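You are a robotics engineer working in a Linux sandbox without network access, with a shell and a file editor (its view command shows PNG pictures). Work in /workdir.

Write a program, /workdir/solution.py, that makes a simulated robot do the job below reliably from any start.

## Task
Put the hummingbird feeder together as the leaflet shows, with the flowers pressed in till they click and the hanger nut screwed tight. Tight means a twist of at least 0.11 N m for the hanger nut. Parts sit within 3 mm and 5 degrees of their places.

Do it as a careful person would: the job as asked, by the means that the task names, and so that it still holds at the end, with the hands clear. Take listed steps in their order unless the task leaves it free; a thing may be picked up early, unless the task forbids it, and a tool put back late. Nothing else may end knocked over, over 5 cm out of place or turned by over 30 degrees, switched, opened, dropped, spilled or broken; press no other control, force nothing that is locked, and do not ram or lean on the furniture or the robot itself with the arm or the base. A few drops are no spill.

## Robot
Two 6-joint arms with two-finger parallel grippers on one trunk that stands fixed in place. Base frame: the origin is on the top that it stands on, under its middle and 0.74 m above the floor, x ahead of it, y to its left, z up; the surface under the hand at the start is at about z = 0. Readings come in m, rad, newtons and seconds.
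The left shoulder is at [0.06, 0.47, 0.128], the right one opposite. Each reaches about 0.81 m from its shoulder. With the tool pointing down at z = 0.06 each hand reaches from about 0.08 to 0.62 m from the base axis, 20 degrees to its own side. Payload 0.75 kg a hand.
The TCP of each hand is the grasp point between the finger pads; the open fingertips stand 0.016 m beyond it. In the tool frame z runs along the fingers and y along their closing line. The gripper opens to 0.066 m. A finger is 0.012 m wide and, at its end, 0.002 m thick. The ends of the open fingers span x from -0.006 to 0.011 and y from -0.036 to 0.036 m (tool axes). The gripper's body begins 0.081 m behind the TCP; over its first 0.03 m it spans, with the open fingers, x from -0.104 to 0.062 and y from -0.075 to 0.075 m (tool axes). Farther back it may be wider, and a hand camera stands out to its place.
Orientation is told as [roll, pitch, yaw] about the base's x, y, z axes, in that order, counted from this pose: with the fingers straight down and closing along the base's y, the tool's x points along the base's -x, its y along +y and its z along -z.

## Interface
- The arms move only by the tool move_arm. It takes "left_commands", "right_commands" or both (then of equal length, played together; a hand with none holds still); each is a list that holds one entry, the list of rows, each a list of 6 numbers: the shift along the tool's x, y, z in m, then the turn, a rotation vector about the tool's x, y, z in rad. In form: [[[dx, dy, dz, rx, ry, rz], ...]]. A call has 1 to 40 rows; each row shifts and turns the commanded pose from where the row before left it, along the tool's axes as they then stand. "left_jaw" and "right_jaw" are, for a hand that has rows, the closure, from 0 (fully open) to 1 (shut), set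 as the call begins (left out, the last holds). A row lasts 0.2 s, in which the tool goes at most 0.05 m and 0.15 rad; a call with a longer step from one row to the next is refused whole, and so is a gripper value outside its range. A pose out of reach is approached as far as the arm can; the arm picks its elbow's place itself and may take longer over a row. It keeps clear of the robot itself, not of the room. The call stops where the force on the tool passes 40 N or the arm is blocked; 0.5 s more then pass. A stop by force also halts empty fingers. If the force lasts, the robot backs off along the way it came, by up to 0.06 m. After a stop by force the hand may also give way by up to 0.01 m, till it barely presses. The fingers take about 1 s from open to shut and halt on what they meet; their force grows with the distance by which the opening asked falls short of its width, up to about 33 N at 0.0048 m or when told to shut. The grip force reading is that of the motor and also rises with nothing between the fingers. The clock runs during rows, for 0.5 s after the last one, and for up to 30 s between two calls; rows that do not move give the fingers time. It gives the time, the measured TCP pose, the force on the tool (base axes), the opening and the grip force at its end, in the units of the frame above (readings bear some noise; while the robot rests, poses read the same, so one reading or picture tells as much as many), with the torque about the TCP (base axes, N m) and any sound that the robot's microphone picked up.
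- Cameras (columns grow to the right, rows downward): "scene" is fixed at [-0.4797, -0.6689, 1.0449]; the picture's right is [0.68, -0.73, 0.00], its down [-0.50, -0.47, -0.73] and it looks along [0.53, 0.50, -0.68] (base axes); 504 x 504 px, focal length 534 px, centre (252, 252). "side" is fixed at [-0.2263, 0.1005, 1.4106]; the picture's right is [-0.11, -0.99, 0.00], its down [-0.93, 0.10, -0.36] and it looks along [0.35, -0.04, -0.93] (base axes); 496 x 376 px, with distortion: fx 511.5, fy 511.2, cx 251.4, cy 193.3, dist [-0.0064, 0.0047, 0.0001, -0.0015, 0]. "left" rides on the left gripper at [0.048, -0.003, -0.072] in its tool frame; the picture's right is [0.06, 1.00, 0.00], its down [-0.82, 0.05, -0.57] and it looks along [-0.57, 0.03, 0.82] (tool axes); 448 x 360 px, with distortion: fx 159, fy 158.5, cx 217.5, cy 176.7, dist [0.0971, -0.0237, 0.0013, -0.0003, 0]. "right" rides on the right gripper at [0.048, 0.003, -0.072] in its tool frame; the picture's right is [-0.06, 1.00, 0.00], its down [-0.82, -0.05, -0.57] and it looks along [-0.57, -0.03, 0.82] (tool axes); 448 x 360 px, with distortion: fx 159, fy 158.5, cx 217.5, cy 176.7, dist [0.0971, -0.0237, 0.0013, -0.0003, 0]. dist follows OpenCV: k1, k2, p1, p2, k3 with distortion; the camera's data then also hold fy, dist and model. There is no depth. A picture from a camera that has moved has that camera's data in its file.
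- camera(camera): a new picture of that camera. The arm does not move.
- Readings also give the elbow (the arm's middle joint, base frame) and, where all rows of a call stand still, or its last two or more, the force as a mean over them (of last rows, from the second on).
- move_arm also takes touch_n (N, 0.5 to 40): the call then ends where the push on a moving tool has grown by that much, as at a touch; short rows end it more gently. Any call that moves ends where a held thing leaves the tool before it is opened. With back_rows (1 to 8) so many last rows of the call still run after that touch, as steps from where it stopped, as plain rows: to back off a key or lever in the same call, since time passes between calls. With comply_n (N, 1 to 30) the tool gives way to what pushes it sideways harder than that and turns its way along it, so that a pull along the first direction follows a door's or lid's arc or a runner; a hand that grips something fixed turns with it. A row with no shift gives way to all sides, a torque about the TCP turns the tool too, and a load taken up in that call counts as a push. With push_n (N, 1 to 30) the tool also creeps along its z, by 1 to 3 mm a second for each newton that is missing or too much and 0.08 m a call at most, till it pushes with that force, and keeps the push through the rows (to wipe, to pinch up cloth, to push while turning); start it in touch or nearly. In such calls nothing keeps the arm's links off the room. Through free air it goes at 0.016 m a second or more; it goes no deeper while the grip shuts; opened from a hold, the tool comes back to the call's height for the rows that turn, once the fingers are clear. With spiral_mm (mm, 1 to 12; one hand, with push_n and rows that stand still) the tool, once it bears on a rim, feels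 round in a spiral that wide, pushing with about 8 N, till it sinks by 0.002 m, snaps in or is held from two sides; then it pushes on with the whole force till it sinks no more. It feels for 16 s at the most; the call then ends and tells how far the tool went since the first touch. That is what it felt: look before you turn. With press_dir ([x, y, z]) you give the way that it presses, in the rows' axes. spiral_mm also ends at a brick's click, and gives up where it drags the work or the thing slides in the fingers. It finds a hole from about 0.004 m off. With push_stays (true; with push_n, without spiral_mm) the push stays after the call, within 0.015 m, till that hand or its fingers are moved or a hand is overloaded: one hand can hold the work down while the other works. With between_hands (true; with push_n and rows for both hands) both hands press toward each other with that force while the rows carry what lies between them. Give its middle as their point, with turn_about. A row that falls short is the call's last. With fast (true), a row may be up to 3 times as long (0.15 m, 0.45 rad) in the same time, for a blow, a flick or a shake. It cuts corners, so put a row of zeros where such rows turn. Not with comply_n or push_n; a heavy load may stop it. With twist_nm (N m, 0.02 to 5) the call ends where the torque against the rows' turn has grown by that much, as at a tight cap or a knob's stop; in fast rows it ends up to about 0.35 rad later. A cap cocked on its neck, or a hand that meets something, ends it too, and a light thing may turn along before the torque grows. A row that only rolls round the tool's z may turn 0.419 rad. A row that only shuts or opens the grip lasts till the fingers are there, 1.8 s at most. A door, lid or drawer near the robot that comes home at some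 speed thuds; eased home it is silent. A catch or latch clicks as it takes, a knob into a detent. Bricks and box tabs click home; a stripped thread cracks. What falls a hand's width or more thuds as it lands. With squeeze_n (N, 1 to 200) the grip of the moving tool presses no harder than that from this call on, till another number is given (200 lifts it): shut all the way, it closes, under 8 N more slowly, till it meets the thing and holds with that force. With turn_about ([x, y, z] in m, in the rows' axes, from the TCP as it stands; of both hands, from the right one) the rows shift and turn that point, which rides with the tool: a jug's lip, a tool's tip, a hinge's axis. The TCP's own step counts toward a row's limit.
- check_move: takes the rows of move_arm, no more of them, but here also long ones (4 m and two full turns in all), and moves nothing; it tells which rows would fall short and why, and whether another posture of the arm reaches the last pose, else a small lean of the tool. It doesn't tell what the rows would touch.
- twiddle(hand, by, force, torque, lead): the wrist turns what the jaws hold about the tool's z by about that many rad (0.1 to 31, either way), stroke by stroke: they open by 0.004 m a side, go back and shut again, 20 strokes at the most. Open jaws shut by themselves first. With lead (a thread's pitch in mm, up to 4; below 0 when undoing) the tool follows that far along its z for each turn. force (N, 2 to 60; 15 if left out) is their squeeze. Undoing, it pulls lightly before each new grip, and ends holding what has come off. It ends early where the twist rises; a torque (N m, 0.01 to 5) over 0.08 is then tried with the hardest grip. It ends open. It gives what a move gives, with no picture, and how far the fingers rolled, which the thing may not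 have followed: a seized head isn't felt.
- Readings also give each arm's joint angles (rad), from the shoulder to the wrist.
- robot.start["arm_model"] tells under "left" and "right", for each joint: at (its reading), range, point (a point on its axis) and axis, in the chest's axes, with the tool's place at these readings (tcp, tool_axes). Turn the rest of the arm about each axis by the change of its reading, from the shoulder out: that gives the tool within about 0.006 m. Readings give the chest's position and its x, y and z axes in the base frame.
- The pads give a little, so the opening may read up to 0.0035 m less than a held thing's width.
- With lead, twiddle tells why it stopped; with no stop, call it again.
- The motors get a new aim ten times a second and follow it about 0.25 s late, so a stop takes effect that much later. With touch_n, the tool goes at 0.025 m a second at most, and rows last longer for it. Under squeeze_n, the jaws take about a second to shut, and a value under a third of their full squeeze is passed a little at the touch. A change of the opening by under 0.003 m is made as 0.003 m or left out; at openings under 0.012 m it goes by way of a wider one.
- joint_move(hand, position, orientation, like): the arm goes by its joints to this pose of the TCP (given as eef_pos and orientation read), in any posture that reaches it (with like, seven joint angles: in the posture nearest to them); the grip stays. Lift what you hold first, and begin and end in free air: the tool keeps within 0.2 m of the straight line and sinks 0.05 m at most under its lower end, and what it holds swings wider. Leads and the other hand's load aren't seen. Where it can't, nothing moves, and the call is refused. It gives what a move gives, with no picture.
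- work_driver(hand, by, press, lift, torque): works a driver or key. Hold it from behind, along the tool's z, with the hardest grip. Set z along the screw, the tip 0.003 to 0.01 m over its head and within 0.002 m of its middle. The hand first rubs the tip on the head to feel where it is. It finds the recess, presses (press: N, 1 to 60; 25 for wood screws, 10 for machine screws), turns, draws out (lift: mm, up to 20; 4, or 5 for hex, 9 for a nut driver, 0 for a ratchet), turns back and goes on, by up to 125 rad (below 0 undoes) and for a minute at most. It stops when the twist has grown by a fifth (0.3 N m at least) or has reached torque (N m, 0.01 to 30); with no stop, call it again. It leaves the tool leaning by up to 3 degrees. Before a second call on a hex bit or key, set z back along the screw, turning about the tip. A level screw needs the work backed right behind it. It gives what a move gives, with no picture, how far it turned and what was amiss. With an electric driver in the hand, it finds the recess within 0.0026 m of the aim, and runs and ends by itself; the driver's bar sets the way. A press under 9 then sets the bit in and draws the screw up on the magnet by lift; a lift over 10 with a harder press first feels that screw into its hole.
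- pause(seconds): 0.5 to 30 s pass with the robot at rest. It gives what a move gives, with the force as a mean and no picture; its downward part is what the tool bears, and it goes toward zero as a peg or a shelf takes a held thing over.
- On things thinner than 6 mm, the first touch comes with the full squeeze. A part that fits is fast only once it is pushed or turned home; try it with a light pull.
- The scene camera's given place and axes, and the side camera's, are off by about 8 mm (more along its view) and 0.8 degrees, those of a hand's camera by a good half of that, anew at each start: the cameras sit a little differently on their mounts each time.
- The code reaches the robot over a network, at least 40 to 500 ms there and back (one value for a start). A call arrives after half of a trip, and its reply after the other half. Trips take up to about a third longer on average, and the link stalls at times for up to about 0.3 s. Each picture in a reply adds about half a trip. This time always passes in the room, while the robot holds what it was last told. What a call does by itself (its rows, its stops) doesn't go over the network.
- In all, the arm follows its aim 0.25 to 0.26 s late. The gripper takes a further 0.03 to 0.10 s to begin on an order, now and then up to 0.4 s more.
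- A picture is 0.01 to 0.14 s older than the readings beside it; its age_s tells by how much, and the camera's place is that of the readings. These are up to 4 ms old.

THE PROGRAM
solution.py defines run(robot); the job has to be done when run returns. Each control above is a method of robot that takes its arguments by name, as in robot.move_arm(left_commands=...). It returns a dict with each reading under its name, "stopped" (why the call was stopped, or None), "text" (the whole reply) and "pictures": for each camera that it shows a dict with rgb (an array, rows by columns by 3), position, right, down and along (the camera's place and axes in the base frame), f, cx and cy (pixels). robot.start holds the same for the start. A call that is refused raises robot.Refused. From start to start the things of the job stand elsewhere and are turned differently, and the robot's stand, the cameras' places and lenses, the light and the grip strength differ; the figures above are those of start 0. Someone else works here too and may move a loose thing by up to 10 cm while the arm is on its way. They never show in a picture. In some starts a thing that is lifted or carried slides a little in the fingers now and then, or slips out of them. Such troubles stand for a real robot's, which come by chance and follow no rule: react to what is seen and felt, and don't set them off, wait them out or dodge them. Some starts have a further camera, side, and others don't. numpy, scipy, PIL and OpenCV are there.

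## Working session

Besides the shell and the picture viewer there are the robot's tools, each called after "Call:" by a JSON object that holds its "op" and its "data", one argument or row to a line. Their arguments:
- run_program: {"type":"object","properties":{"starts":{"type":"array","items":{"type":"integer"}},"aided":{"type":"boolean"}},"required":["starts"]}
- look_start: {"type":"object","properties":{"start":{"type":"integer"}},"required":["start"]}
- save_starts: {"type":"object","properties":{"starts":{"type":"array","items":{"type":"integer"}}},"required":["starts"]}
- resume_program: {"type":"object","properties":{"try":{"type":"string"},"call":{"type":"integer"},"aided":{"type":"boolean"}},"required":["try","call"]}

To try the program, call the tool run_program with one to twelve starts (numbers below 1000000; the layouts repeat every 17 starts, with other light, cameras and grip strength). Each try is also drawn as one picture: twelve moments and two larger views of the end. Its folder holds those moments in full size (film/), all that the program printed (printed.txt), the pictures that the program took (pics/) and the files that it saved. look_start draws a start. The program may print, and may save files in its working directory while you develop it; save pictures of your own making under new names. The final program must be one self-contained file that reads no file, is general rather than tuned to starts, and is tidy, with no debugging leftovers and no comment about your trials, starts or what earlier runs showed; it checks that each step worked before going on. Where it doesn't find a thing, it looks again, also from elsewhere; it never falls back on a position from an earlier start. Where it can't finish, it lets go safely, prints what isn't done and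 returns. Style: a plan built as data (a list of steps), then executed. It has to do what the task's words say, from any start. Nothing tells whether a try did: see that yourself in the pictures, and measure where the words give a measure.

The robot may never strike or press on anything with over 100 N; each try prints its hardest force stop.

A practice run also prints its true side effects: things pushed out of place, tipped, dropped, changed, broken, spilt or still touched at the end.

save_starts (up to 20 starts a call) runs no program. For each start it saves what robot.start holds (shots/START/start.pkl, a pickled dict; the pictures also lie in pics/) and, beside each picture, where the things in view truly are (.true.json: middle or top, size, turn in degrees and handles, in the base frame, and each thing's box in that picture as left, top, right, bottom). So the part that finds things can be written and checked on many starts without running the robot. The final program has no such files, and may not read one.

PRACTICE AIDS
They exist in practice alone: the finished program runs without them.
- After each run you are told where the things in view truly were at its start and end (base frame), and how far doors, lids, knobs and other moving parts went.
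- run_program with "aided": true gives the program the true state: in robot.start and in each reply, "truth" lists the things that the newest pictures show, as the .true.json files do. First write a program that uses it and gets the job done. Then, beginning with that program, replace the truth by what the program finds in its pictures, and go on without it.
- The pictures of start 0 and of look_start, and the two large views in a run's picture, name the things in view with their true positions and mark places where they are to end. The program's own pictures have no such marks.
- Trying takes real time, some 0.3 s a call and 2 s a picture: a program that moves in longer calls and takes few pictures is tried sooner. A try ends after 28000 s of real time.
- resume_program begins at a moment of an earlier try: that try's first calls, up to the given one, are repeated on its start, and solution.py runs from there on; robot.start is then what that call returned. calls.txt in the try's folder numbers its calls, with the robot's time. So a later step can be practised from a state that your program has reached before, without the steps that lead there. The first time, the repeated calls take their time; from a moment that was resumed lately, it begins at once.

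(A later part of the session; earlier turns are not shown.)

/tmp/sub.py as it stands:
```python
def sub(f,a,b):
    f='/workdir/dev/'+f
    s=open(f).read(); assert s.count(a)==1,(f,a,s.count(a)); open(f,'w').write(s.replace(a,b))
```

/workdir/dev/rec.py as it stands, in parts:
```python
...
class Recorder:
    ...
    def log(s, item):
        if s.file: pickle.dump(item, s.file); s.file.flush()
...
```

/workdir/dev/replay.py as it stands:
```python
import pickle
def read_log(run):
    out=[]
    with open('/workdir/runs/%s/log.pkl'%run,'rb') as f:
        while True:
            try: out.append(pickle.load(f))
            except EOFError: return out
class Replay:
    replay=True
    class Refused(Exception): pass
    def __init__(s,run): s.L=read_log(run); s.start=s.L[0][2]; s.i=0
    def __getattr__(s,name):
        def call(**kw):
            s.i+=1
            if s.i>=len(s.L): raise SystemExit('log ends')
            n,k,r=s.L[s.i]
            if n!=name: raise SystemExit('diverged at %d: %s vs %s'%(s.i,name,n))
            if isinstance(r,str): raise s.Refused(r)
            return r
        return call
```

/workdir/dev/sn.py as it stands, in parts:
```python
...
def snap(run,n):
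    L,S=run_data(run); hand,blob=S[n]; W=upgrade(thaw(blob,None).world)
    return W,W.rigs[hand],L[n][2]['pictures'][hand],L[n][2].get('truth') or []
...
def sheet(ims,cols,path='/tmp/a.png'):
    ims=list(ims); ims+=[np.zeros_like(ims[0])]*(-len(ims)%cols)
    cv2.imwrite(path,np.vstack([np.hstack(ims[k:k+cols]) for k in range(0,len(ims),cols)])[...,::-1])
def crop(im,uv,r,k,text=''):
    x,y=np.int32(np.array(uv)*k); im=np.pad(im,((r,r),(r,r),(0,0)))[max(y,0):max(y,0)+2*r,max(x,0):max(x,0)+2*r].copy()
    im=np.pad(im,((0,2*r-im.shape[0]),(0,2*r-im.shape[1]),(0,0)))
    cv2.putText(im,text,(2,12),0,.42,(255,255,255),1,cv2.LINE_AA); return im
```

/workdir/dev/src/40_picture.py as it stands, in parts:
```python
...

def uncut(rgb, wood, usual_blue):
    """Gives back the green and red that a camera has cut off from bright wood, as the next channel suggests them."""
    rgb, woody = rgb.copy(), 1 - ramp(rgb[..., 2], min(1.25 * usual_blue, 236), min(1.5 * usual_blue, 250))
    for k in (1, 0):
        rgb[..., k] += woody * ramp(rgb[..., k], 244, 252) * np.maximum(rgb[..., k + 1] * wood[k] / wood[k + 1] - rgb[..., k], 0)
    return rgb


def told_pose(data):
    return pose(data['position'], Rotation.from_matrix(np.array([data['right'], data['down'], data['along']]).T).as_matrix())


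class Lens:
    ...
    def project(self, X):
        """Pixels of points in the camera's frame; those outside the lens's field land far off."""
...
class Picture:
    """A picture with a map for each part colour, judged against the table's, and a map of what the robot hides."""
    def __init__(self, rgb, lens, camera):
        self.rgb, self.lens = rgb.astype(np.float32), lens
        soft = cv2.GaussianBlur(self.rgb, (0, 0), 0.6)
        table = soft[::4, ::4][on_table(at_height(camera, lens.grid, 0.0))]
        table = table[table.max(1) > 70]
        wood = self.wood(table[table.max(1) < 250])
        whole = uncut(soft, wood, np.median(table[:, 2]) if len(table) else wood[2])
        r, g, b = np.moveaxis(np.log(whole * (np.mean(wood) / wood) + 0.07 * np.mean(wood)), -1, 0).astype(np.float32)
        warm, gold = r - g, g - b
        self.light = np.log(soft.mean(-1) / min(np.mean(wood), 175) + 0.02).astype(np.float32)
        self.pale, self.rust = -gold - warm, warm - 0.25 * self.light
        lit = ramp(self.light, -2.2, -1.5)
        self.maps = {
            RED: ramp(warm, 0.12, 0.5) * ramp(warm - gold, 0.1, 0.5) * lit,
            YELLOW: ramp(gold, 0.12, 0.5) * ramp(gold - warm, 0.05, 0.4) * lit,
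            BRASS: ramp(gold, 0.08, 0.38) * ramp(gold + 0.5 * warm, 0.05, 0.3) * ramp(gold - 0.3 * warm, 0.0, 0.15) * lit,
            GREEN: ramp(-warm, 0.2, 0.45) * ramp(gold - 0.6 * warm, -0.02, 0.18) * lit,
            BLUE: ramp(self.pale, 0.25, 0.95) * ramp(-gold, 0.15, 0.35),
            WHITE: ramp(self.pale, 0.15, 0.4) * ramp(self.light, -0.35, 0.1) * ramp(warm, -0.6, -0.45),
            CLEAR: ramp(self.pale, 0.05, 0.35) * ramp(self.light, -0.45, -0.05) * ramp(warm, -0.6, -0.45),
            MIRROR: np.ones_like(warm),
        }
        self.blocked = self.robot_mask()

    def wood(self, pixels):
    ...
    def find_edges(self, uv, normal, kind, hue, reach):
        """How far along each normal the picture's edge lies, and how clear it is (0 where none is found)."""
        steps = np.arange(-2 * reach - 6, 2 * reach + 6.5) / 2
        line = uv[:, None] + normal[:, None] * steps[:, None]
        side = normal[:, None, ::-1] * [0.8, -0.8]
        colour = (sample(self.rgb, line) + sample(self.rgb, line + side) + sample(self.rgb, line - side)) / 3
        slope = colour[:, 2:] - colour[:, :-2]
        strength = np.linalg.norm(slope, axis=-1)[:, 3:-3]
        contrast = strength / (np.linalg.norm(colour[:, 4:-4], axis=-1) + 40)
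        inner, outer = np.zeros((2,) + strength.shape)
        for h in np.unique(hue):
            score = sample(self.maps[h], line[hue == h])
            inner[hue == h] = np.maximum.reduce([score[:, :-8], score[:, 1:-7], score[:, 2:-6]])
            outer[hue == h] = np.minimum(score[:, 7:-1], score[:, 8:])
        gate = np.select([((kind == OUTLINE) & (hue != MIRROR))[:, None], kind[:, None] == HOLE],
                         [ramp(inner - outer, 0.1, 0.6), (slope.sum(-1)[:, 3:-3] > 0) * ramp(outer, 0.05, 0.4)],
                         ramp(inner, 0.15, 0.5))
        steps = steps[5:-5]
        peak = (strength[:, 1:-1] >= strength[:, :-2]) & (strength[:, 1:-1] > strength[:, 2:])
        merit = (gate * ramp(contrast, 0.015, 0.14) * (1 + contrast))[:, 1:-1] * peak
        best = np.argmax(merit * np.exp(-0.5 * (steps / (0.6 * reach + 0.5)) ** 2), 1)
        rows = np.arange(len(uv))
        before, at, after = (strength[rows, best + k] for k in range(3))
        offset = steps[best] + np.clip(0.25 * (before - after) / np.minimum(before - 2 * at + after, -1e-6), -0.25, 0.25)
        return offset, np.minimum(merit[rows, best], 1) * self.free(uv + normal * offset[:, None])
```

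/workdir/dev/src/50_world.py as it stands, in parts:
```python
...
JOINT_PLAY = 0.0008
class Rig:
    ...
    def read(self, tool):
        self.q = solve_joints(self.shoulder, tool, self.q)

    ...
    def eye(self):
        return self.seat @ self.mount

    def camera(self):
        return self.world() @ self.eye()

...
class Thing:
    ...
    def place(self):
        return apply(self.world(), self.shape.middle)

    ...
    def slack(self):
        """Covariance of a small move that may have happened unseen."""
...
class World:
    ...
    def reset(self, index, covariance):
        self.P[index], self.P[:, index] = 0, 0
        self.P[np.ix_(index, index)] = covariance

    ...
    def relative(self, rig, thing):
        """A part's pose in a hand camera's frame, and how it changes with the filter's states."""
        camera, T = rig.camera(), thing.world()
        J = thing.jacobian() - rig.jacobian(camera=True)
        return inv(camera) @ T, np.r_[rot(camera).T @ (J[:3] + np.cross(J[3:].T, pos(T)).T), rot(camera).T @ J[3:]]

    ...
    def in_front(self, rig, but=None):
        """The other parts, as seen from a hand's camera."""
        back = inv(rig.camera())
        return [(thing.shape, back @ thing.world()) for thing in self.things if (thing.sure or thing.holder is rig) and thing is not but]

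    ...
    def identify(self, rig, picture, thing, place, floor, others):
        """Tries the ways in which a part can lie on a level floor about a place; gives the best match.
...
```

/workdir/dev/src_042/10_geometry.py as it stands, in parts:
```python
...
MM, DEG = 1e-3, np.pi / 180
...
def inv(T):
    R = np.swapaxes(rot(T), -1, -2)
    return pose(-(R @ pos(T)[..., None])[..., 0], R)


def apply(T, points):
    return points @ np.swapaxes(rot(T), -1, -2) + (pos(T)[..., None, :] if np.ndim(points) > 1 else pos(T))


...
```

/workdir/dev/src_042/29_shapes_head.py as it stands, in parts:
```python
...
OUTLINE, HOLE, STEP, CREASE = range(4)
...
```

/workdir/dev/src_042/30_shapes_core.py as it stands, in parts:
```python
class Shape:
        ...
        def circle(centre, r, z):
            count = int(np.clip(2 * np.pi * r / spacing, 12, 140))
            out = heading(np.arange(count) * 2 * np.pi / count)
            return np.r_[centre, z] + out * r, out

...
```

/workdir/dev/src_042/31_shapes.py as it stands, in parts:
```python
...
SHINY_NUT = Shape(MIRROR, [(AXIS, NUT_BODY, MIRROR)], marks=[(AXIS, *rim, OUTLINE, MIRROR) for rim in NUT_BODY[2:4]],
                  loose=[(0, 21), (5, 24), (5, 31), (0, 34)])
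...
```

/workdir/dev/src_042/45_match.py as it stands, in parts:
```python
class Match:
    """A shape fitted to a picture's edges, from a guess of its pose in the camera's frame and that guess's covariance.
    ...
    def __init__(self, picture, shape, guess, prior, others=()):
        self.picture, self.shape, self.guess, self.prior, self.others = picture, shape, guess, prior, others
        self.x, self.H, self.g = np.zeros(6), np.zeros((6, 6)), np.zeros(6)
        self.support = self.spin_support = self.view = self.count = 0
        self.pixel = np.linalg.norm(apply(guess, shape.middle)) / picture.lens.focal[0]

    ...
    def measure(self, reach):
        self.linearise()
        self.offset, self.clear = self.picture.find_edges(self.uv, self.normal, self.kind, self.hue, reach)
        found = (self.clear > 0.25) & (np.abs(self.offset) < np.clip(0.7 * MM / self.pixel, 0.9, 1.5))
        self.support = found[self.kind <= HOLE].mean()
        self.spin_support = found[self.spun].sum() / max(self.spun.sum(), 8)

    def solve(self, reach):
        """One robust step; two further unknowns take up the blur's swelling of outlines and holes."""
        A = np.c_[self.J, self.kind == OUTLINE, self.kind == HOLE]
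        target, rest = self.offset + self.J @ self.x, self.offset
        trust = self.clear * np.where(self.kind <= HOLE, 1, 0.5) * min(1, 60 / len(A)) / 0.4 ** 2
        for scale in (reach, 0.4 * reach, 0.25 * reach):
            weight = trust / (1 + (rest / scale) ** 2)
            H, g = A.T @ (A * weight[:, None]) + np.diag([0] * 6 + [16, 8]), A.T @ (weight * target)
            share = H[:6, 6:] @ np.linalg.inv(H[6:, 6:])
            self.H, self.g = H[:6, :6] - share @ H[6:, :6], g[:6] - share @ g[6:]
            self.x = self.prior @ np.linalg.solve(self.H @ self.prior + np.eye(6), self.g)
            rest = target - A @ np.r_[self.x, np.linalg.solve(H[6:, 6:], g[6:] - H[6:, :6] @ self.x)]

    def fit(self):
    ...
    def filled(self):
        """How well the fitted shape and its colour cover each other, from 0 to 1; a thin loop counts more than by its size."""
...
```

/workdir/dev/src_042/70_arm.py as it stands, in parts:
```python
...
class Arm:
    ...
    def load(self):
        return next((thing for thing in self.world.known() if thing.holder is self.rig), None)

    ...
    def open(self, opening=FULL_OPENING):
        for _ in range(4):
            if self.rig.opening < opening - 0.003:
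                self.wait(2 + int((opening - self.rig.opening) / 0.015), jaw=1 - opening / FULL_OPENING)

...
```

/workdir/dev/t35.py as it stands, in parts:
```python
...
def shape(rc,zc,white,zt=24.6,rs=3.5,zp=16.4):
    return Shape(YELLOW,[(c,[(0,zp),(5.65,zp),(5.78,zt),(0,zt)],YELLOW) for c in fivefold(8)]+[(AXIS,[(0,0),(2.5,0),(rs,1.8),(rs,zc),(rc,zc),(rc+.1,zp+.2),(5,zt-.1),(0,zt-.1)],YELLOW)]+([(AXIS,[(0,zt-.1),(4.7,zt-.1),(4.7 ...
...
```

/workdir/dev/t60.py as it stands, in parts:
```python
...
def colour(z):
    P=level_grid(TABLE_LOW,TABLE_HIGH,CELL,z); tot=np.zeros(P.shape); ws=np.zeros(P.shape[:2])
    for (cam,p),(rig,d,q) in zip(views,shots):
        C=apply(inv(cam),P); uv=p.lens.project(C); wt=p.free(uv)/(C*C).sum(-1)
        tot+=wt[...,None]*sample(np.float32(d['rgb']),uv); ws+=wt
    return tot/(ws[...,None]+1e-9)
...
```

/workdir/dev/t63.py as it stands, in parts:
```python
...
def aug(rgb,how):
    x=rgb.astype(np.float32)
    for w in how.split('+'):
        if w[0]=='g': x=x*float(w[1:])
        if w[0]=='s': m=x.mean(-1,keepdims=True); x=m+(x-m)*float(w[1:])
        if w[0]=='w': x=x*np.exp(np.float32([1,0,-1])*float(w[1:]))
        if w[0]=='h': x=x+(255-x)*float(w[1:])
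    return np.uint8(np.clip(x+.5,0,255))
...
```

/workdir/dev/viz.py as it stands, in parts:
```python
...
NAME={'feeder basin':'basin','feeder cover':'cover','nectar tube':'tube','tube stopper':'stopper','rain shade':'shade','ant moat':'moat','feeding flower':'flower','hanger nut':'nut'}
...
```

```bash
cd /workdir/dev; cat viz.py; cat > t68.py <<'E'
"""t68.py RUN kind n,n,.. [aug] [index]: identify (or follow) a part at its true place and draw the match."""
import sys
from sn import *
from t63 import aug
RUN,kind=sys.argv[1:3]; ims=[]; how=sys.argv[4] if len(sys.argv)>4 else 'g1'
for n in sys.argv[3].split(','):
    n,i=(list(map(int,n.split(':')))+[None])[:2]
    W,rig,d,tr=snap(RUN,n); rig.read(told_pose(d)@inv(rig.mount)); rig.play=np.zeros(6); W.reset(rig.index[6:12],np.eye(6)*JOINT_PLAY**2)
    rgb=aug(d['rgb'],how); pic=Picture(rgb,rig.lens,rig.camera()); t=W[kind] if i is None else W.things[i]
    if t.known:
        guess,J=W.relative(rig,t); p=t.place()
        m=Match(pic,SHINY_NUT if kind=='nut' and t.holder is not None else t.shape,guess,J@W.P@J.T+J[:,t.index]@t.slack()@J[:,t.index].T,W.in_front(rig,t)).fit()
    else:
        p=np.array([o['centre'] for o in tr if NAME.get(o['name'])==kind][0]); m=W.identify(rig,pic,t,p,0.,W.in_front(rig,t))
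    uv=rig.lens.project(apply(inv(rig.camera()),p[None]))[0]
    k=int(os.environ.get('Z',3)); up=lambda a: cv2.resize(np.uint8(np.clip(a,0,255)),None,fx=k,fy=k,interpolation=cv2.INTER_CUBIC)
    im=up(rgb); mp=up(np.dstack([pic.maps[t.shape.colour]*255]*3))
    if hasattr(m,'uv'):
        ok=(m.clear>.25)&(np.abs(m.offset)<np.clip(.7*MM/m.pixel,.9,1.5))
        for q,o,c,kk in zip(m.uv,ok,m.clear,m.kind):
            if kk<=HOLE:
                for a in (im,mp): cv2.circle(a,tuple(np.int32((q+.5)*k)),1,(0,200,0) if o else (255,0,255) if c>.25 else (255,0,0),-1)
    ims.append(np.vstack([crop(up(rgb),uv,125,k,str(n)),crop(im,uv,125,k),crop(mp,uv,125,k,'sup %.2f fill %.2f'%(m.support,m.filled()))]))
sheet(ims,len(ims))
E
python3 t68.py 042_start96 tube 21,343,346,428,603,780; cp /tmp/a.png /tmp/b.png; python3 - <<'E'
import pickle
A,B=(pickle.load(open('/tmp/bed/%s_042_start96.pkl'%t,'rb')) for t in ('old','new'))
print([(a['n'],a['i'],round(float(a['far']),2),round(float(a['sup']),2),round(float(b['sup']),2)) for a,b in zip(A,B) if a['kind']=='flower' and a['on']=='feeder' and a['hand']=='left' and a['far']<.3])
E
```

```text
def draw(W,rig,pic,k=2,only=None,box=None):
    im=cv2.resize(pic.rgb.astype(np.uint8),None,fx=k,fy=k,interpolation=cv2.INTER_CUBIC)
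    cs,_=cv2.findContours(cv2.resize(pic.blocked.astype(np.uint8),None,fx=k,fy=k,interpolation=0),cv2.RETR_LIST,cv2.CHAIN_APPROX_NONE); cv2.drawContours(im,cs,-1,(90,90,200),1)
    for t in W.known():
        if only and t.kind not in only: continue
        T=inv(rig.camera())@t.world()
        if apply(T,t.shape.middle)[2]<0.01: continue
        m=Match(pic,t.shape,T,np.zeros((6,6)),W.in_front(rig,t))
        if not m.lay_out(): continue
        m.measure(2)
        for v,kd,o,c in zip(m.uv,m.kind,m.offset,m.clear):
            ok=c>.25 and abs(o)<1
            cv2.circle(im,(int(((v[0]+.5)*k-.5)*16),int(((v[1]+.5)*k-.5)*16)),14,((0,255,0) if kd<=1 else (0,255,255)) if ok else (255,0,255) if kd<=1 else (128,128,128),-1,cv2.LINE_AA,4)
        u=m.uv.min(0)*k; cv2.putText(im,'%s %.2f%s'%(t.kind,m.support,'' if t.match else ' X'),(int(u[0]),int(u[1])-3),0,.4,(255,255,255),1,cv2.LINE_AA)
    return im
NAME={'feeder basin':'basin','feeder cover':'cover','nectar tube':'tube','tube stopper':'stopper','rain shade':'shade','ant moat':'moat','feeding flower':'flower','hanger nut':'nut'}
def compare(W,tr):
    out=[]
    for t in W.known():
        c=[o for o in tr if NAME.get(o['name'])==t.kind]
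        if not c: continue
        p=apply(t.world(),UP*t.shape.height/2); o=min(c,key=lambda o:np.linalg.norm(p-o['centre']))
        out.append('%s%s %s tilt %.0f/%d n%d%s'%(t.kind,'' if t.holder is None else '*',np.round((p-o['centre'])*1e3,1),angle_between(axis_of(t.world()),UP)/DEG,o['tilt'],t.sightings,' MISS' if t.misses else ''))
    return '; '.join(out)
[(150, 9, 0.14, 0.93, 0.93), (165, 9, 0.16, 0.74, 0.0), (169, 9, 0.16, 0.8, 0.82), (191, 10, 0.15, 0.78, 0.77), (226, 8, 0.29, 0.6, 0.0), (226, 9, 0.28, 0.64, 0.0), (235, 8, 0.24, 0.0, 0.0), (235, 9, 0.23, 0.0, 0.0), (244, 8, 0.29, 0.0, 0.0), (244, 9, 0.28, 0.0, 0.0), (287, 8, 0.27, 0.94, 0.94), (287, 9, 0.28, 0.9, 0.84), (287, 11, 0.28, 0.94, 0.79), (294, 8, 0.22, 0.0, 0.0), (294, 9, 0.24, 0.57, 0.0), (294, 11, 0.23, 0.0, 0.0), (303, 8, 0.27, 0.0, 0.0), (303, 9, 0.28, 0.0, 0.0), (303, 11, 0.28, 0.0, 0.0), (511, 8, 0.29, 0.63, 0.0), (514, 8, 0.21, 0.9, 0.88), (514, 9, 0.21, 0.72, 0.7), (517, 7, 0.3, 0.0, 0.0), (517, 8, 0.27, 0.0, 0.0), (517, 9, 0.26, 0.0, 0.0), (517, 11, 0.29, 0.58, 0.0), (603, 8, 0.22, 0.75, 0.66), (603, 9, 0.25, 0.65, 0.6), (603, 11, 0.27, 0.0, 0.0), (677, 8, 0.28, 0.0, 0.0), (680, 8, 0.21, 0.88, 0.83), (680, 9, 0.21, 0.82, 0.77), (683, 7, 0.3, 0.0, 0.0), (683, 8, 0.27, 0.56, 0.0), (683, 9, 0.26, 0.83, 0.62), (683, 11, 0.29, 0.88, 0.65), (698, 8, 0.28, 0.0, 0.0), (760, 8, 0.28, 0.62, 0.0), (763, 8, 0.21, 0.93, 0.92), (763, 9, 0.22, 0.87, 0.8), (766, 7, 0.29, 0.0, 0.0), (766, 8, 0.26, 0.0, 0.0), (766, 9, 0.26, 0.0, 0.0), (766, 11, 0.29, 0.0, 0.0)]
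```

View /tmp/b.png

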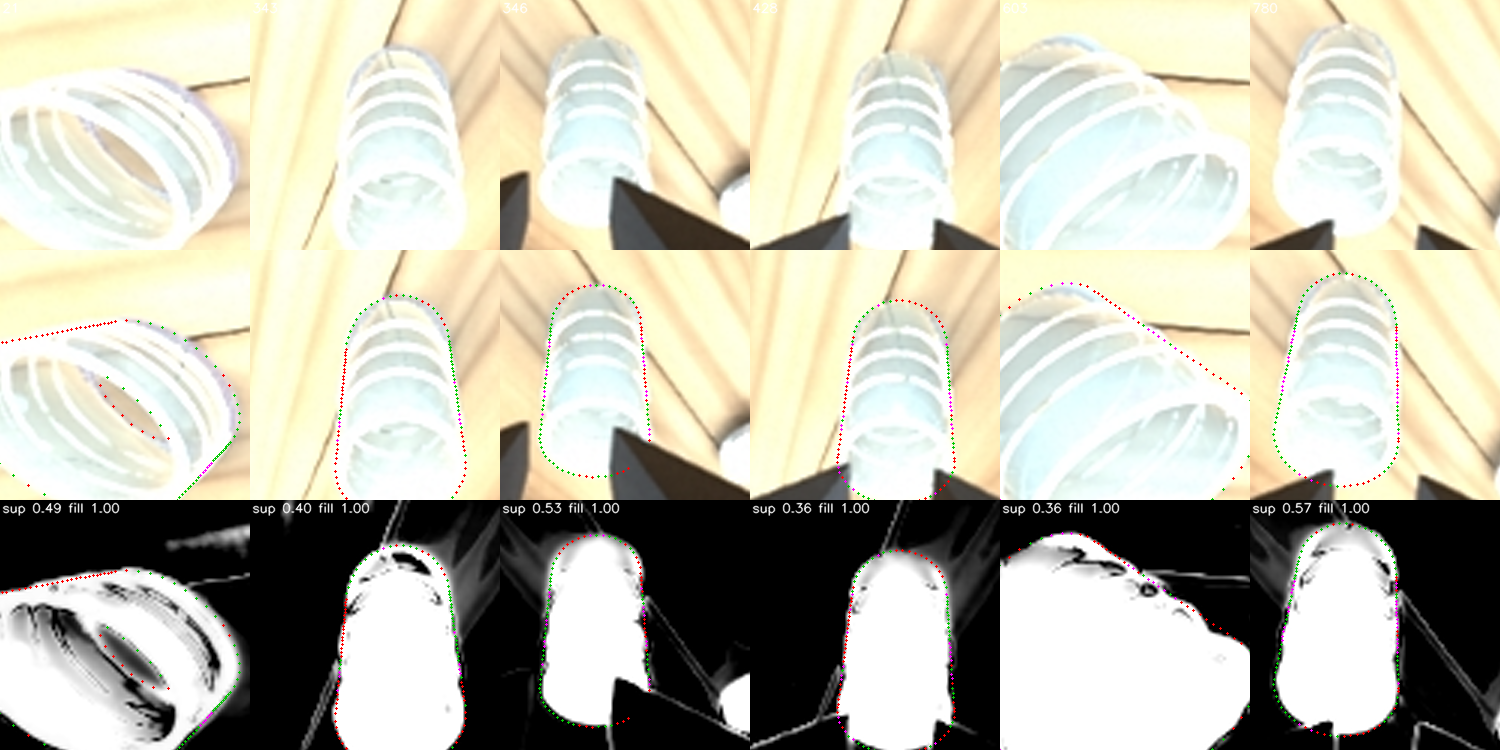

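```bash
cd /workdir/dev; python3 - <<'E'
from sub import sub
f='src/40_picture.py'
sub(f,"""        whole = uncut(soft, wood, np.median(table[:, 2]) if len(table) else wood[2])
        r, g, b = np.moveaxis(np.log(whole * (np.mean(wood) / wood) + 0.07 * np.mean(wood)), -1, 0).astype(np.float32)
        warm, gold = r - g, g - b
        self.light = np.log(soft.mean(-1) / min(np.mean(wood), 175) + 0.02).astype(np.float32)
        self.pale, self.rust = -gold - warm, warm - 0.25 * self.light
""","""        warm, gold = hues(soft, wood)
        self.light = np.log(soft.mean(-1) / min(np.mean(wood), 175) + 0.02).astype(np.float32)
        self.pale = -sum(hues(uncut(soft, wood, np.median(table[:, 2]) if len(table) else wood[2]), wood))
        self.rust = warm - 0.25 * self.light
""")
sub(f,"""def uncut(rgb""","""def hues(rgb, wood):
    \"\"\"How much redder than green, and greener than blue, each pixel is than the wood.\"\"\"
    r, g, b = np.moveaxis(np.log(rgb / wood + 0.07), -1, 0).astype(np.float32)
    return r - g, g - b


def uncut(rgb""")
sub(f,"contrast = strength / (np.linalg.norm(colour[:, 4:-4], axis=-1) + 40)","contrast = strength / (np.minimum(np.linalg.norm(colour[:, 4:-4], axis=-1), 230) + 40)")
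E
K=tube,stopper,moat,shade,nut,flower,cover,basin
(python3 t63.py new g1 $K 042_start96 &  python3 t63.py new g1 $K 042_start101; wait);  python3 t65.py old,new | grep -v 'n   [0-9] '; python3 t68.py 042_start96 tube 21,343,346,428,603,780
```

```text
2 runs
basin   table  old     n  54 ok  72% sup 0.69 d 0.0/0.0 | 96l:19/30 101l:10/13 96r:8/9
basin   table  new     n  54 ok  70% sup 0.69 d 0.0/0.1 | 96l:19/30 101l:9/13 96r:8/9
shade   feeder old     n  28 ok 100% sup 0.95 d 0.0/0.0 | 101r:4/4 101l:24/24
shade   feeder new     n  28 ok 100% sup 0.95 d 0.0/0.0 | 101r:4/4 101l:24/24
shade   FIND   old     n  22 ok 100% wrong 0 tilt 0 hint 0 | 101l:2/2 101r:4/4 96l:14/14
shade   FIND   new     n  22 ok 100% wrong 0 tilt 0 hint 0 | 101l:2/2 101r:4/4 96l:14/14
tube    FIND   old     n  62 ok   6% wrong 0 tilt 0 hint 2 | 96l:0/57 101l:4/5
tube    FIND   new     n  62 ok  29% wrong 0 tilt 0 hint 38 | 96l:14/57 101l:4/5
flower  table  old     n  34 ok  74% sup 0.77 d 0.0/0.0 | 96l:10/15 101l:8/11 101r:2/3
flower  table  new     n  34 ok  82% sup 0.78 d 0.1/0.5 | 101l:8/11 96l:12/15 101r:3/3
flower  hand   old     n  30 ok  97% sup 0.91 d 0.0/0.0 | 96r:8/9 101l:9/9 101r:6/6
flower  hand   new     n  30 ok 100% sup 0.89 d 0.1/1.3 | 101l:9/9 101r:6/6 96l:6/6
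flower  feeder old     n 130 ok  85% sup 0.84 d 0.0/0.0 | 96l:24/44 101l:40/40 101r:21/21
flower  feeder new     n 130 ok  86% sup 0.85 d 0.0/0.1 | 96l:26/44 101l:40/40 101r:21/21
flower  FIND   old     n  55 ok  51% wrong 3 tilt 0 hint 9 | 96l:4/14 101l:7/15 96r:9/15
flower  FIND   new     n  55 ok  62% wrong 3 tilt 0 hint 3 | 96l:6/14 101l:8/15 96r:11/15
cover   feeder old     n  27 ok  89% sup 0.80 d 0.0/0.0 | 96l:6/9 101l:10/10 101r:4/4
cover   feeder new     n  27 ok  89% sup 0.80 d 0.0/0.1 | 96l:6/9 101l:10/10 101r:4/4
cover   FIND   old     n  10 ok  80% wrong 0 tilt 0 hint 1 | 96r:0/1 96l:4/5 101l:4/4
cover   FIND   new     n  10 ok  80% wrong 0 tilt 0 hint 1 | 96r:0/1 96l:4/5 101l:4/4
stopper FIND   old     n  47 ok  34% wrong 0 tilt 0 hint 12 | 96l:12/41 101l:4/6
stopper FIND   new     n  47 ok  51% wrong 0 tilt 0 hint 9 | 96l:19/41 101l:5/6
nut     FIND   old     n  41 ok 100% wrong 0 tilt 0 hint 0 | 101r:30/30 96r:9/9 96l:2/2
nut     FIND   new     n  41 ok 100% wrong 0 tilt 0 hint 0 | 101r:30/30 96r:9/9 96l:2/2
moat    table  old     n  36 ok  19% sup 0.73 d 0.0/0.0 | 101l:0/16 101r:2/15 96r:5/5
moat    table  new     n  36 ok  64% sup 0.82 d 0.1/0.3 | 101l:3/16 101r:15/15 96r:5/5
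moat    FIND   old     n  96 ok  27% wrong 0 tilt 0 hint 48 | 101l:0/34 101r:2/38 96r:24/24
moat    FIND   new     n  96 ok  97% wrong 0 tilt 0 hint 3 | 101l:32/34 101r:37/38 96r:24/24
```

View /tmp/a.png

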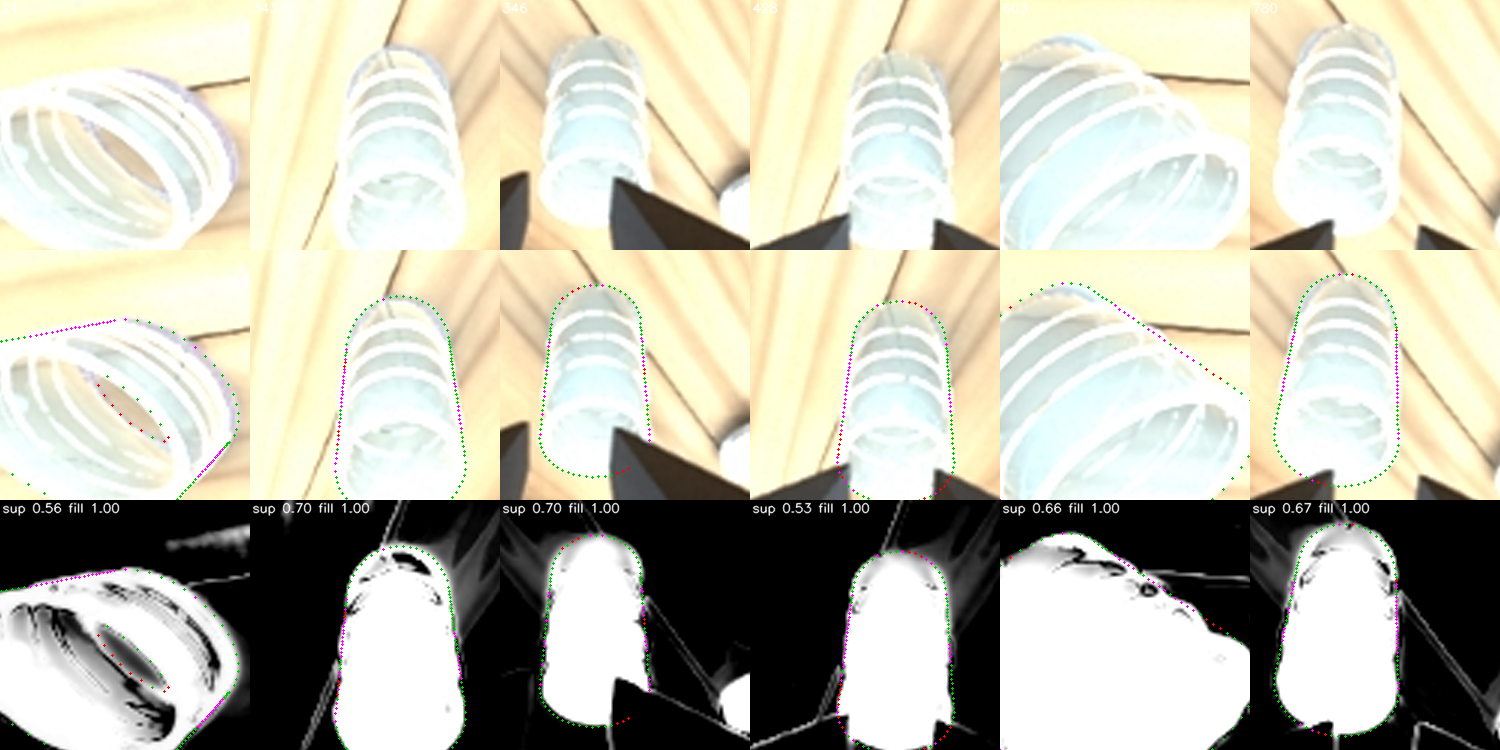

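```bash
cd /workdir/dev; rm -rf src_a; cp -r src src_a; python3 - <<'E'
from sub import sub
f='src/45_match.py'
sub(f,"self.support = self.spin_support = self.view = self.count = 0","self.support = self.spin_support = self.view = self.count = self.swelling = 0")
sub(f,"""        found = (self.clear > 0.25) & (np.abs(self.offset) < np.clip(0.7 * MM / self.pixel, 0.9, 1.5))
""","""        astray = np.abs(self.offset - np.clip(self.swelling, 0, 0.6) * (self.kind == OUTLINE))
        found = (self.clear > 0.25) & (astray < np.clip(0.7 * MM / self.pixel, 0.9, 1.5))
""")
sub(f,"""            rest = target - A @ np.r_[self.x, np.linalg.solve(H[6:, 6:], g[6:] - H[6:, :6] @ self.x)]
""","""            swellings = np.linalg.solve(H[6:, 6:], g[6:] - H[6:, :6] @ self.x)
            self.swelling, rest = swellings[0], target - A @ np.r_[self.x, swellings]
""")
E
K=tube,stopper,moat,shade,nut,flower,cover,basin; R="031_start37 031_start38 031_start39 031_start40"
(SRC=src_042 python3 t63.py old g1 $K $R; SRC=src_a python3 t63.py a g1 $K 042_start96 042_start101 ) & (SRC=src_a python3 t63.py a g1 $K $R;  python3 t63.py new g1 $K  042_start96 042_start101 ) & python3 t63.py new g1 $K $R; wait;  python3 t65.py old,a,new | grep -v 'n   [0-9] '; cat /tmp/mk.log | wc -l
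```

```text
6 runs
basin   table  old     n 116 ok  86% sup 0.76 d 0.0/0.0 | 96l:19/30 101l:10/13 96r:8/9
basin   table  a       n 116 ok  85% sup 0.76 d 0.0/0.1 | 96l:19/30 101l:9/13 96r:8/9
basin   table  new     n 116 ok  85% sup 0.76 d 0.0/0.1 | 96l:19/30 101l:9/13 96r:8/9
stopper table  old     n  16 ok  94% sup 0.86 d 0.0/0.0 | 96l:2/3 37l:4/4 38l:3/3
stopper table  a       n  16 ok 100% sup 0.85 d 0.0/0.1 | 37l:4/4 38l:3/3 39l:3/3
stopper table  new     n  16 ok 100% sup 0.85 d 0.0/0.1 | 37l:4/4 38l:3/3 39l:3/3
stopper hand   old     n  15 ok 100% sup 0.94 d 0.0/0.0 | 37l:3/3 38l:3/3 39l:3/3
stopper hand   a       n  15 ok 100% sup 0.94 d 0.0/0.0 | 37l:3/3 38l:3/3 39l:3/3
stopper hand   new     n  15 ok 100% sup 0.94 d 0.0/0.0 | 37l:3/3 38l:3/3 39l:3/3
stopper FIND   old     n  72 ok  57% wrong 0 tilt 0 hint 12 | 96l:12/41 101l:4/6 37l:7/7
stopper FIND   a       n  72 ok  68% wrong 0 tilt 0 hint 9 | 96l:19/41 101l:5/6 37l:7/7
stopper FIND   new     n  72 ok  71% wrong 0 tilt 0 hint 7 | 96l:21/41 101l:5/6 37l:7/7
tube    table  old     n  13 ok  92% sup 0.76 d 0.0/0.0 | 101l:2/3 37l:3/3 38l:2/2
tube    table  a       n  13 ok  92% sup 0.77 d 0.0/0.2 | 101l:2/3 37l:3/3 38l:2/2
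tube    table  new     n  13 ok  92% sup 0.79 d 0.0/0.2 | 101l:2/3 37l:3/3 38l:2/2
tube    hand   old     n  15 ok 100% sup 0.93 d 0.0/0.0 | 37l:3/3 38l:3/3 39l:3/3
tube    hand   a       n  15 ok 100% sup 0.95 d 0.0/0.0 | 37l:3/3 38l:3/3 39l:3/3
tube    hand   new     n  15 ok 100% sup 0.95 d 0.0/0.0 | 37l:3/3 38l:3/3 39l:3/3
tube    feeder old     n  11 ok  82% sup 0.91 d 0.0/0.0 | 38r:0/1 101r:0/1 37l:1/1
tube    feeder a       n  11 ok  82% sup 0.92 d 0.0/0.1 | 38r:0/1 101r:0/1 37l:1/1
tube    feeder new     n  11 ok  82% sup 0.93 d 0.0/0.1 | 38r:0/1 101r:0/1 37l:1/1
tube    FIND   old     n  74 ok  22% wrong 0 tilt 0 hint 2 | 96l:0/57 101l:4/5 37l:4/4
tube    FIND   a       n  74 ok  41% wrong 0 tilt 0 hint 38 | 96l:14/57 101l:4/5 37l:4/4
tube    FIND   new     n  74 ok  64% wrong 0 tilt 0 hint 21 | 96l:31/57 101l:4/5 37l:4/4
cover   hand   old     n  18 ok 100% sup 0.78 d 0.0/0.0 | 37l:3/3 38l:3/3 39l:3/3
cover   hand   a       n  18 ok 100% sup 0.78 d 0.0/0.1 | 37l:3/3 38l:3/3 39l:3/3
cover   hand   new     n  18 ok 100% sup 0.78 d 0.0/0.1 | 37l:3/3 38l:3/3 39l:3/3
cover   feeder old     n  61 ok  95% sup 0.85 d 0.0/0.0 | 96l:6/9 37l:1/1 37r:4/4
cover   feeder a       n  61 ok  95% sup 0.85 d 0.0/0.1 | 96l:6/9 37l:1/1 37r:4/4
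cover   feeder new     n  61 ok  95% sup 0.85 d 0.0/0.1 | 96l:6/9 37l:1/1 37r:4/4
cover   FIND   old     n  28 ok  93% wrong 0 tilt 0 hint 1 | 96r:0/1 96l:4/5 37l:2/2
cover   FIND   a       n  28 ok  93% wrong 0 tilt 0 hint 1 | 96r:0/1 96l:4/5 37l:2/2
cover   FIND   new     n  28 ok  93% wrong 0 tilt 0 hint 1 | 96r:0/1 96l:4/5 37l:2/2
shade   table  old     n  10 ok 100% sup 0.97 d 0.0/0.0 | 37r:3/3 38r:1/1 39r:2/2
shade   table  a       n  10 ok 100% sup 0.97 d 0.0/0.0 | 37r:3/3 38r:1/1 39r:2/2
shade   table  new     n  10 ok 100% sup 0.97 d 0.0/0.0 | 37r:3/3 38r:1/1 39r:2/2
shade   hand   old     n  15 ok 100% sup 0.96 d 0.0/0.0 | 37r:3/3 38r:3/3 39r:3/3
shade   hand   a       n  15 ok 100% sup 0.96 d 0.0/0.0 | 37r:3/3 38r:3/3 39r:3/3
shade   hand   new     n  15 ok 100% sup 0.96 d 0.0/0.0 | 37r:3/3 38r:3/3 39r:3/3
shade   feeder old     n  84 ok 100% sup 0.94 d 0.0/0.0 | 37r:16/16 38r:2/2 38l:10/10
shade   feeder a       n  84 ok 100% sup 0.94 d 0.0/0.0 | 37r:16/16 38r:2/2 38l:10/10
shade   feeder new     n  84 ok 100% sup 0.94 d 0.0/0.0 | 37r:16/16 38r:2/2 38l:10/10
shade   FIND   old     n  45 ok 100% wrong 0 tilt 0 hint 0 | 37l:4/4 37r:2/2 38l:2/2
shade   FIND   a       n  45 ok 100% wrong 0 tilt 0 hint 0 | 37l:4/4 37r:2/2 38l:2/2
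shade   FIND   new     n  45 ok 100% wrong 0 tilt 0 hint 0 | 37l:4/4 37r:2/2 38l:2/2
flower  table  old     n  74 ok  84% sup 0.86 d 0.0/0.0 | 96l:10/15 101l:8/11 101r:2/3
flower  table  a       n  74 ok  88% sup 0.86 d 0.0/0.2 | 101l:8/11 96l:12/15 38r:5/6
flower  table  new     n  74 ok  88% sup 0.87 d 0.0/0.2 | 101l:8/11 96l:12/15 38r:5/6
flower  hand   old     n  90 ok  99% sup 0.91 d 0.0/0.0 | 96r:8/9 37r:15/15 38l:3/3
flower  hand   a       n  90 ok 100% sup 0.90 d 0.1/0.5 | 37r:15/15 38l:3/3 38r:12/12
flower  hand   new     n  90 ok 100% sup 0.90 d 0.1/0.5 | 37r:15/15 38l:3/3 38r:12/12
flower  feeder old     n 363 ok  93% sup 0.89 d 0.0/0.0 | 96l:24/44 39l:37/42 40r:31/32
flower  feeder a       n 363 ok  93% sup 0.89 d 0.0/0.1 | 96l:26/44 39l:36/42 40r:31/32
flower  feeder new     n 363 ok  95% sup 0.89 d 0.0/0.1 | 96l:33/44 39l:36/42 40r:31/32
flower  FIND   old     n 149 ok  74% wrong 9 tilt 0 hint 15 | 96l:4/14 101l:7/15 96r:9/15
flower  FIND   a       n 149 ok  79% wrong 10 tilt 0 hint 6 | 96l:6/14 101l:8/15 38r:16/22
flower  FIND   new     n 149 ok  79% wrong 10 tilt 0 hint 6 | 96l:6/14 101l:8/15 38r:16/22
moat    table  old     n  46 ok  37% sup 0.81 d 0.0/0.0 | 101l:0/16 101r:2/15 37r:1/1
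moat    table  a       n  46 ok  72% sup 0.85 d 0.1/0.3 | 101l:3/16 37r:1/1 38r:1/1
moat    table  new     n  46 ok  72% sup 0.86 d 0.1/0.3 | 101l:3/16 37r:1/1 38r:1/1
moat    hand   old     n  16 ok 100% sup 0.89 d 0.0/0.0 | 37r:3/3 38r:3/3 39r:3/3
moat    hand   a       n  16 ok 100% sup 0.94 d 0.1/3.5 | 37r:3/3 38r:3/3 39r:3/3
moat    hand   new     n  16 ok 100% sup 0.94 d 0.1/3.5 | 37r:3/3 38r:3/3 39r:3/3
moat    feeder old     n  32 ok 100% sup 0.85 d 0.0/0.0 | 37r:7/7 38r:1/1 38l:11/11
moat    feeder a       n  32 ok 100% sup 0.89 d 0.1/0.5 | 37r:7/7 38r:1/1 38l:11/11
moat    feeder new     n  32 ok 100% sup 0.90 d 0.1/0.5 | 37r:7/7 38r:1/1 38l:11/11
moat    FIND   old     n 116 ok  40% wrong 0 tilt 0 hint 48 | 101l:0/34 101r:2/38 37r:3/3
moat    FIND   a       n 116 ok  97% wrong 0 tilt 0 hint 3 | 101l:32/34 101r:37/38 37r:3/3
moat    FIND   new     n 116 ok  97% wrong 0 tilt 0 hint 3 | 101l:32/34 101r:37/38 37r:3/3
nut     table  old     n  28 ok  96% sup 0.84 d 0.0/0.0 | 38r:3/4 37r:4/4 38l:1/1
nut     table  a       n  28 ok  96% sup 0.85 d 0.0/0.1 | 38r:3/4 37r:4/4 38l:1/1
nut     table  new     n  28 ok  96% sup 0.87 d 0.0/0.1 | 38r:3/4 37r:4/4 38l:1/1
nut     feeder old     n  44 ok 100% sup 0.88 d 0.0/0.0 | 37r:11/11 38l:11/11 39l:11/11
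nut     feeder a       n  44 ok 100% sup 0.89 d 0.0/0.0 | 37r:11/11 38l:11/11 39l:11/11
nut     feeder new     n  44 ok 100% sup 0.89 d 0.0/0.0 | 37r:11/11 38l:11/11 39l:11/11
nut     FIND   old     n  69 ok  96% wrong 0 tilt 2 hint 3 | 37r:5/6 39r:5/6 40r:8/9
nut     FIND   a       n  69 ok  96% wrong 0 tilt 1 hint 3 | 37r:5/6 39r:5/6 40r:8/9
nut     FIND   new     n  69 ok  96% wrong 0 tilt 1 hint 3 | 37r:5/6 39r:5/6 40r:8/9
7
```

```bash
cd /workdir/dev; cat rp.py; cat /tmp/mk.log; cat build.py; cat rec.py | head -80
```

```text
"""rp.py RUN: helper: replays a run's own program offline with hooks; use replay(run, n, patch=fn(G))."""
import sys, os, io, contextlib
from replay import *
def replay(run, n=None, patch=None, quiet=True, src=None):
    src=src or open('/workdir/runs/%s/solution.py'%run).read()
    G={'__name__':'sol'}; exec(compile(src,'sol','exec'),G)
    if quiet: G['print']=lambda *a,**k: None
    if patch: patch(G)
    R=Replay(run)
    if n: R.L=R.L[:n+1]
    try: G['run'](R)
    except BaseException as e:
        tb=e.__traceback__; J=None
        while tb:
            for v in tb.tb_frame.f_locals.values():
                if type(v).__name__=='Job': J=v
            tb=tb.tb_next
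        print('stopped:',repr(e),R.i)
        if not isinstance(e,SystemExit):
            import traceback; traceback.print_exc()
        return G,J,R
    return G,None,R
031_start37 94
031_start38 90
031_start39 99
031_start40 96
031_start42 95
031_start41 104
031_start43 89
031_start44 99
import sys, glob, base64
parts=[open(f).read() for f in sorted(glob.glob('/workdir/dev/src/*.py'))]
text=''.join(p.rstrip('\n')+('\n\n' if i==0 else '\n\n\n') for i,p in enumerate(parts)).rstrip('\n')+'\n'
if len(sys.argv)>1:
    text+='\n\n'+open('/workdir/dev/rec.py').read()+open('/workdir/dev/viz.py').read()
    if len(sys.argv)>2: text+='\nBLOB = base64.b64decode(%r)\n'%base64.b64encode(open(sys.argv[2],'rb').read())
    else: text+='\nBLOB = None\n'
    text+=open('/workdir/dev/exp/dbg.py').read()+open('/workdir/dev/exp/%s.py'%sys.argv[1]).read()
compile(text,'solution.py','exec')
open('/workdir/solution.py','w').write(text); print(len(text.splitlines()),'lines')
import pickle, time, traceback, base64, zlib, io
np.set_printoptions(precision=4, suppress=True, linewidth=220)
class Recorder:
    def __init__(s, robot):
        s.robot, s.start, s.Refused, s.n = robot, robot.start, robot.Refused, 0
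        s.file = None if type(robot).__name__ == 'Replay' else open('log.pkl', 'wb'); s.log(('start', {}, robot.start)); s.truth = robot.start.get('truth'); s.last = robot.start
    def log(s, item):
        if s.file: pickle.dump(item, s.file); s.file.flush()
    def __getattr__(s, name):
        def call(**kw):
            try: r = getattr(s.robot, name)(**kw)
            except s.Refused as e:
                print('REFUSED', name, e); s.log((name, kw, str(e))); raise
            s.n += 1; s.log((name, kw, r))
            s.truth = r.get('truth')
            if name != 'camera': s.last = r
            odd = [l for l in r['text'].splitlines() if not l.startswith(('stops so', 'time', 'left_', 'right_', 'chest', 'left joints allow', 'right joints allow'))]
            if name != 'camera' and (odd or r['stopped']): note('  t=%s %s %s %s' % (r.get('time'), name, r['stopped'], odd))
            return r
        return call
class Pk(pickle.Pickler):
    def persistent_id(s, o):
        if isinstance(o, Shape): return next(k for k, v in SHAPES.items() if v is o)
        if isinstance(o, (Match, Picture)): return 'none'
        if isinstance(o, Recorder): return 'robot'
        if isinstance(o, np.ndarray) and o.size > 20000: return 'none'
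        if isinstance(o, type) and o.__name__ in ('World','Rig','Thing','Lens','Fixture','Arm','Job','Grasp'): return 'class:' + o.__name__
def freeze(state):
    f = io.BytesIO(); Pk(f).dump(state); return zlib.compress(f.getvalue())
def thaw(blob, robot):
    u = pickle.Unpickler(io.BytesIO(zlib.decompress(blob)))
    u.persistent_load = lambda k: None if k == 'none' else robot if k == 'robot' else globals()[k[6:]] if k.startswith('class:') else SHAPES[k]
    state = u.load()
    for rig in state.world.rigs.values(): rig.lens.grid = rig.lens.rays(np.dstack(np.meshgrid(*(np.arange(0, n, 4) for n in rig.lens.size))))
    return state
def checkpoint(robot, state, name):
    print('CHECKPOINT', name, 'call', robot.n, 't', robot.last.get('time'))
    if robot.file: open('cp_%s.bin' % name, 'wb').write(freeze(state))
```

```bash
cd /workdir/dev; python3 build.py full; rm -rf src_043; cp -r src src_043
```

```text
2528 lines
```

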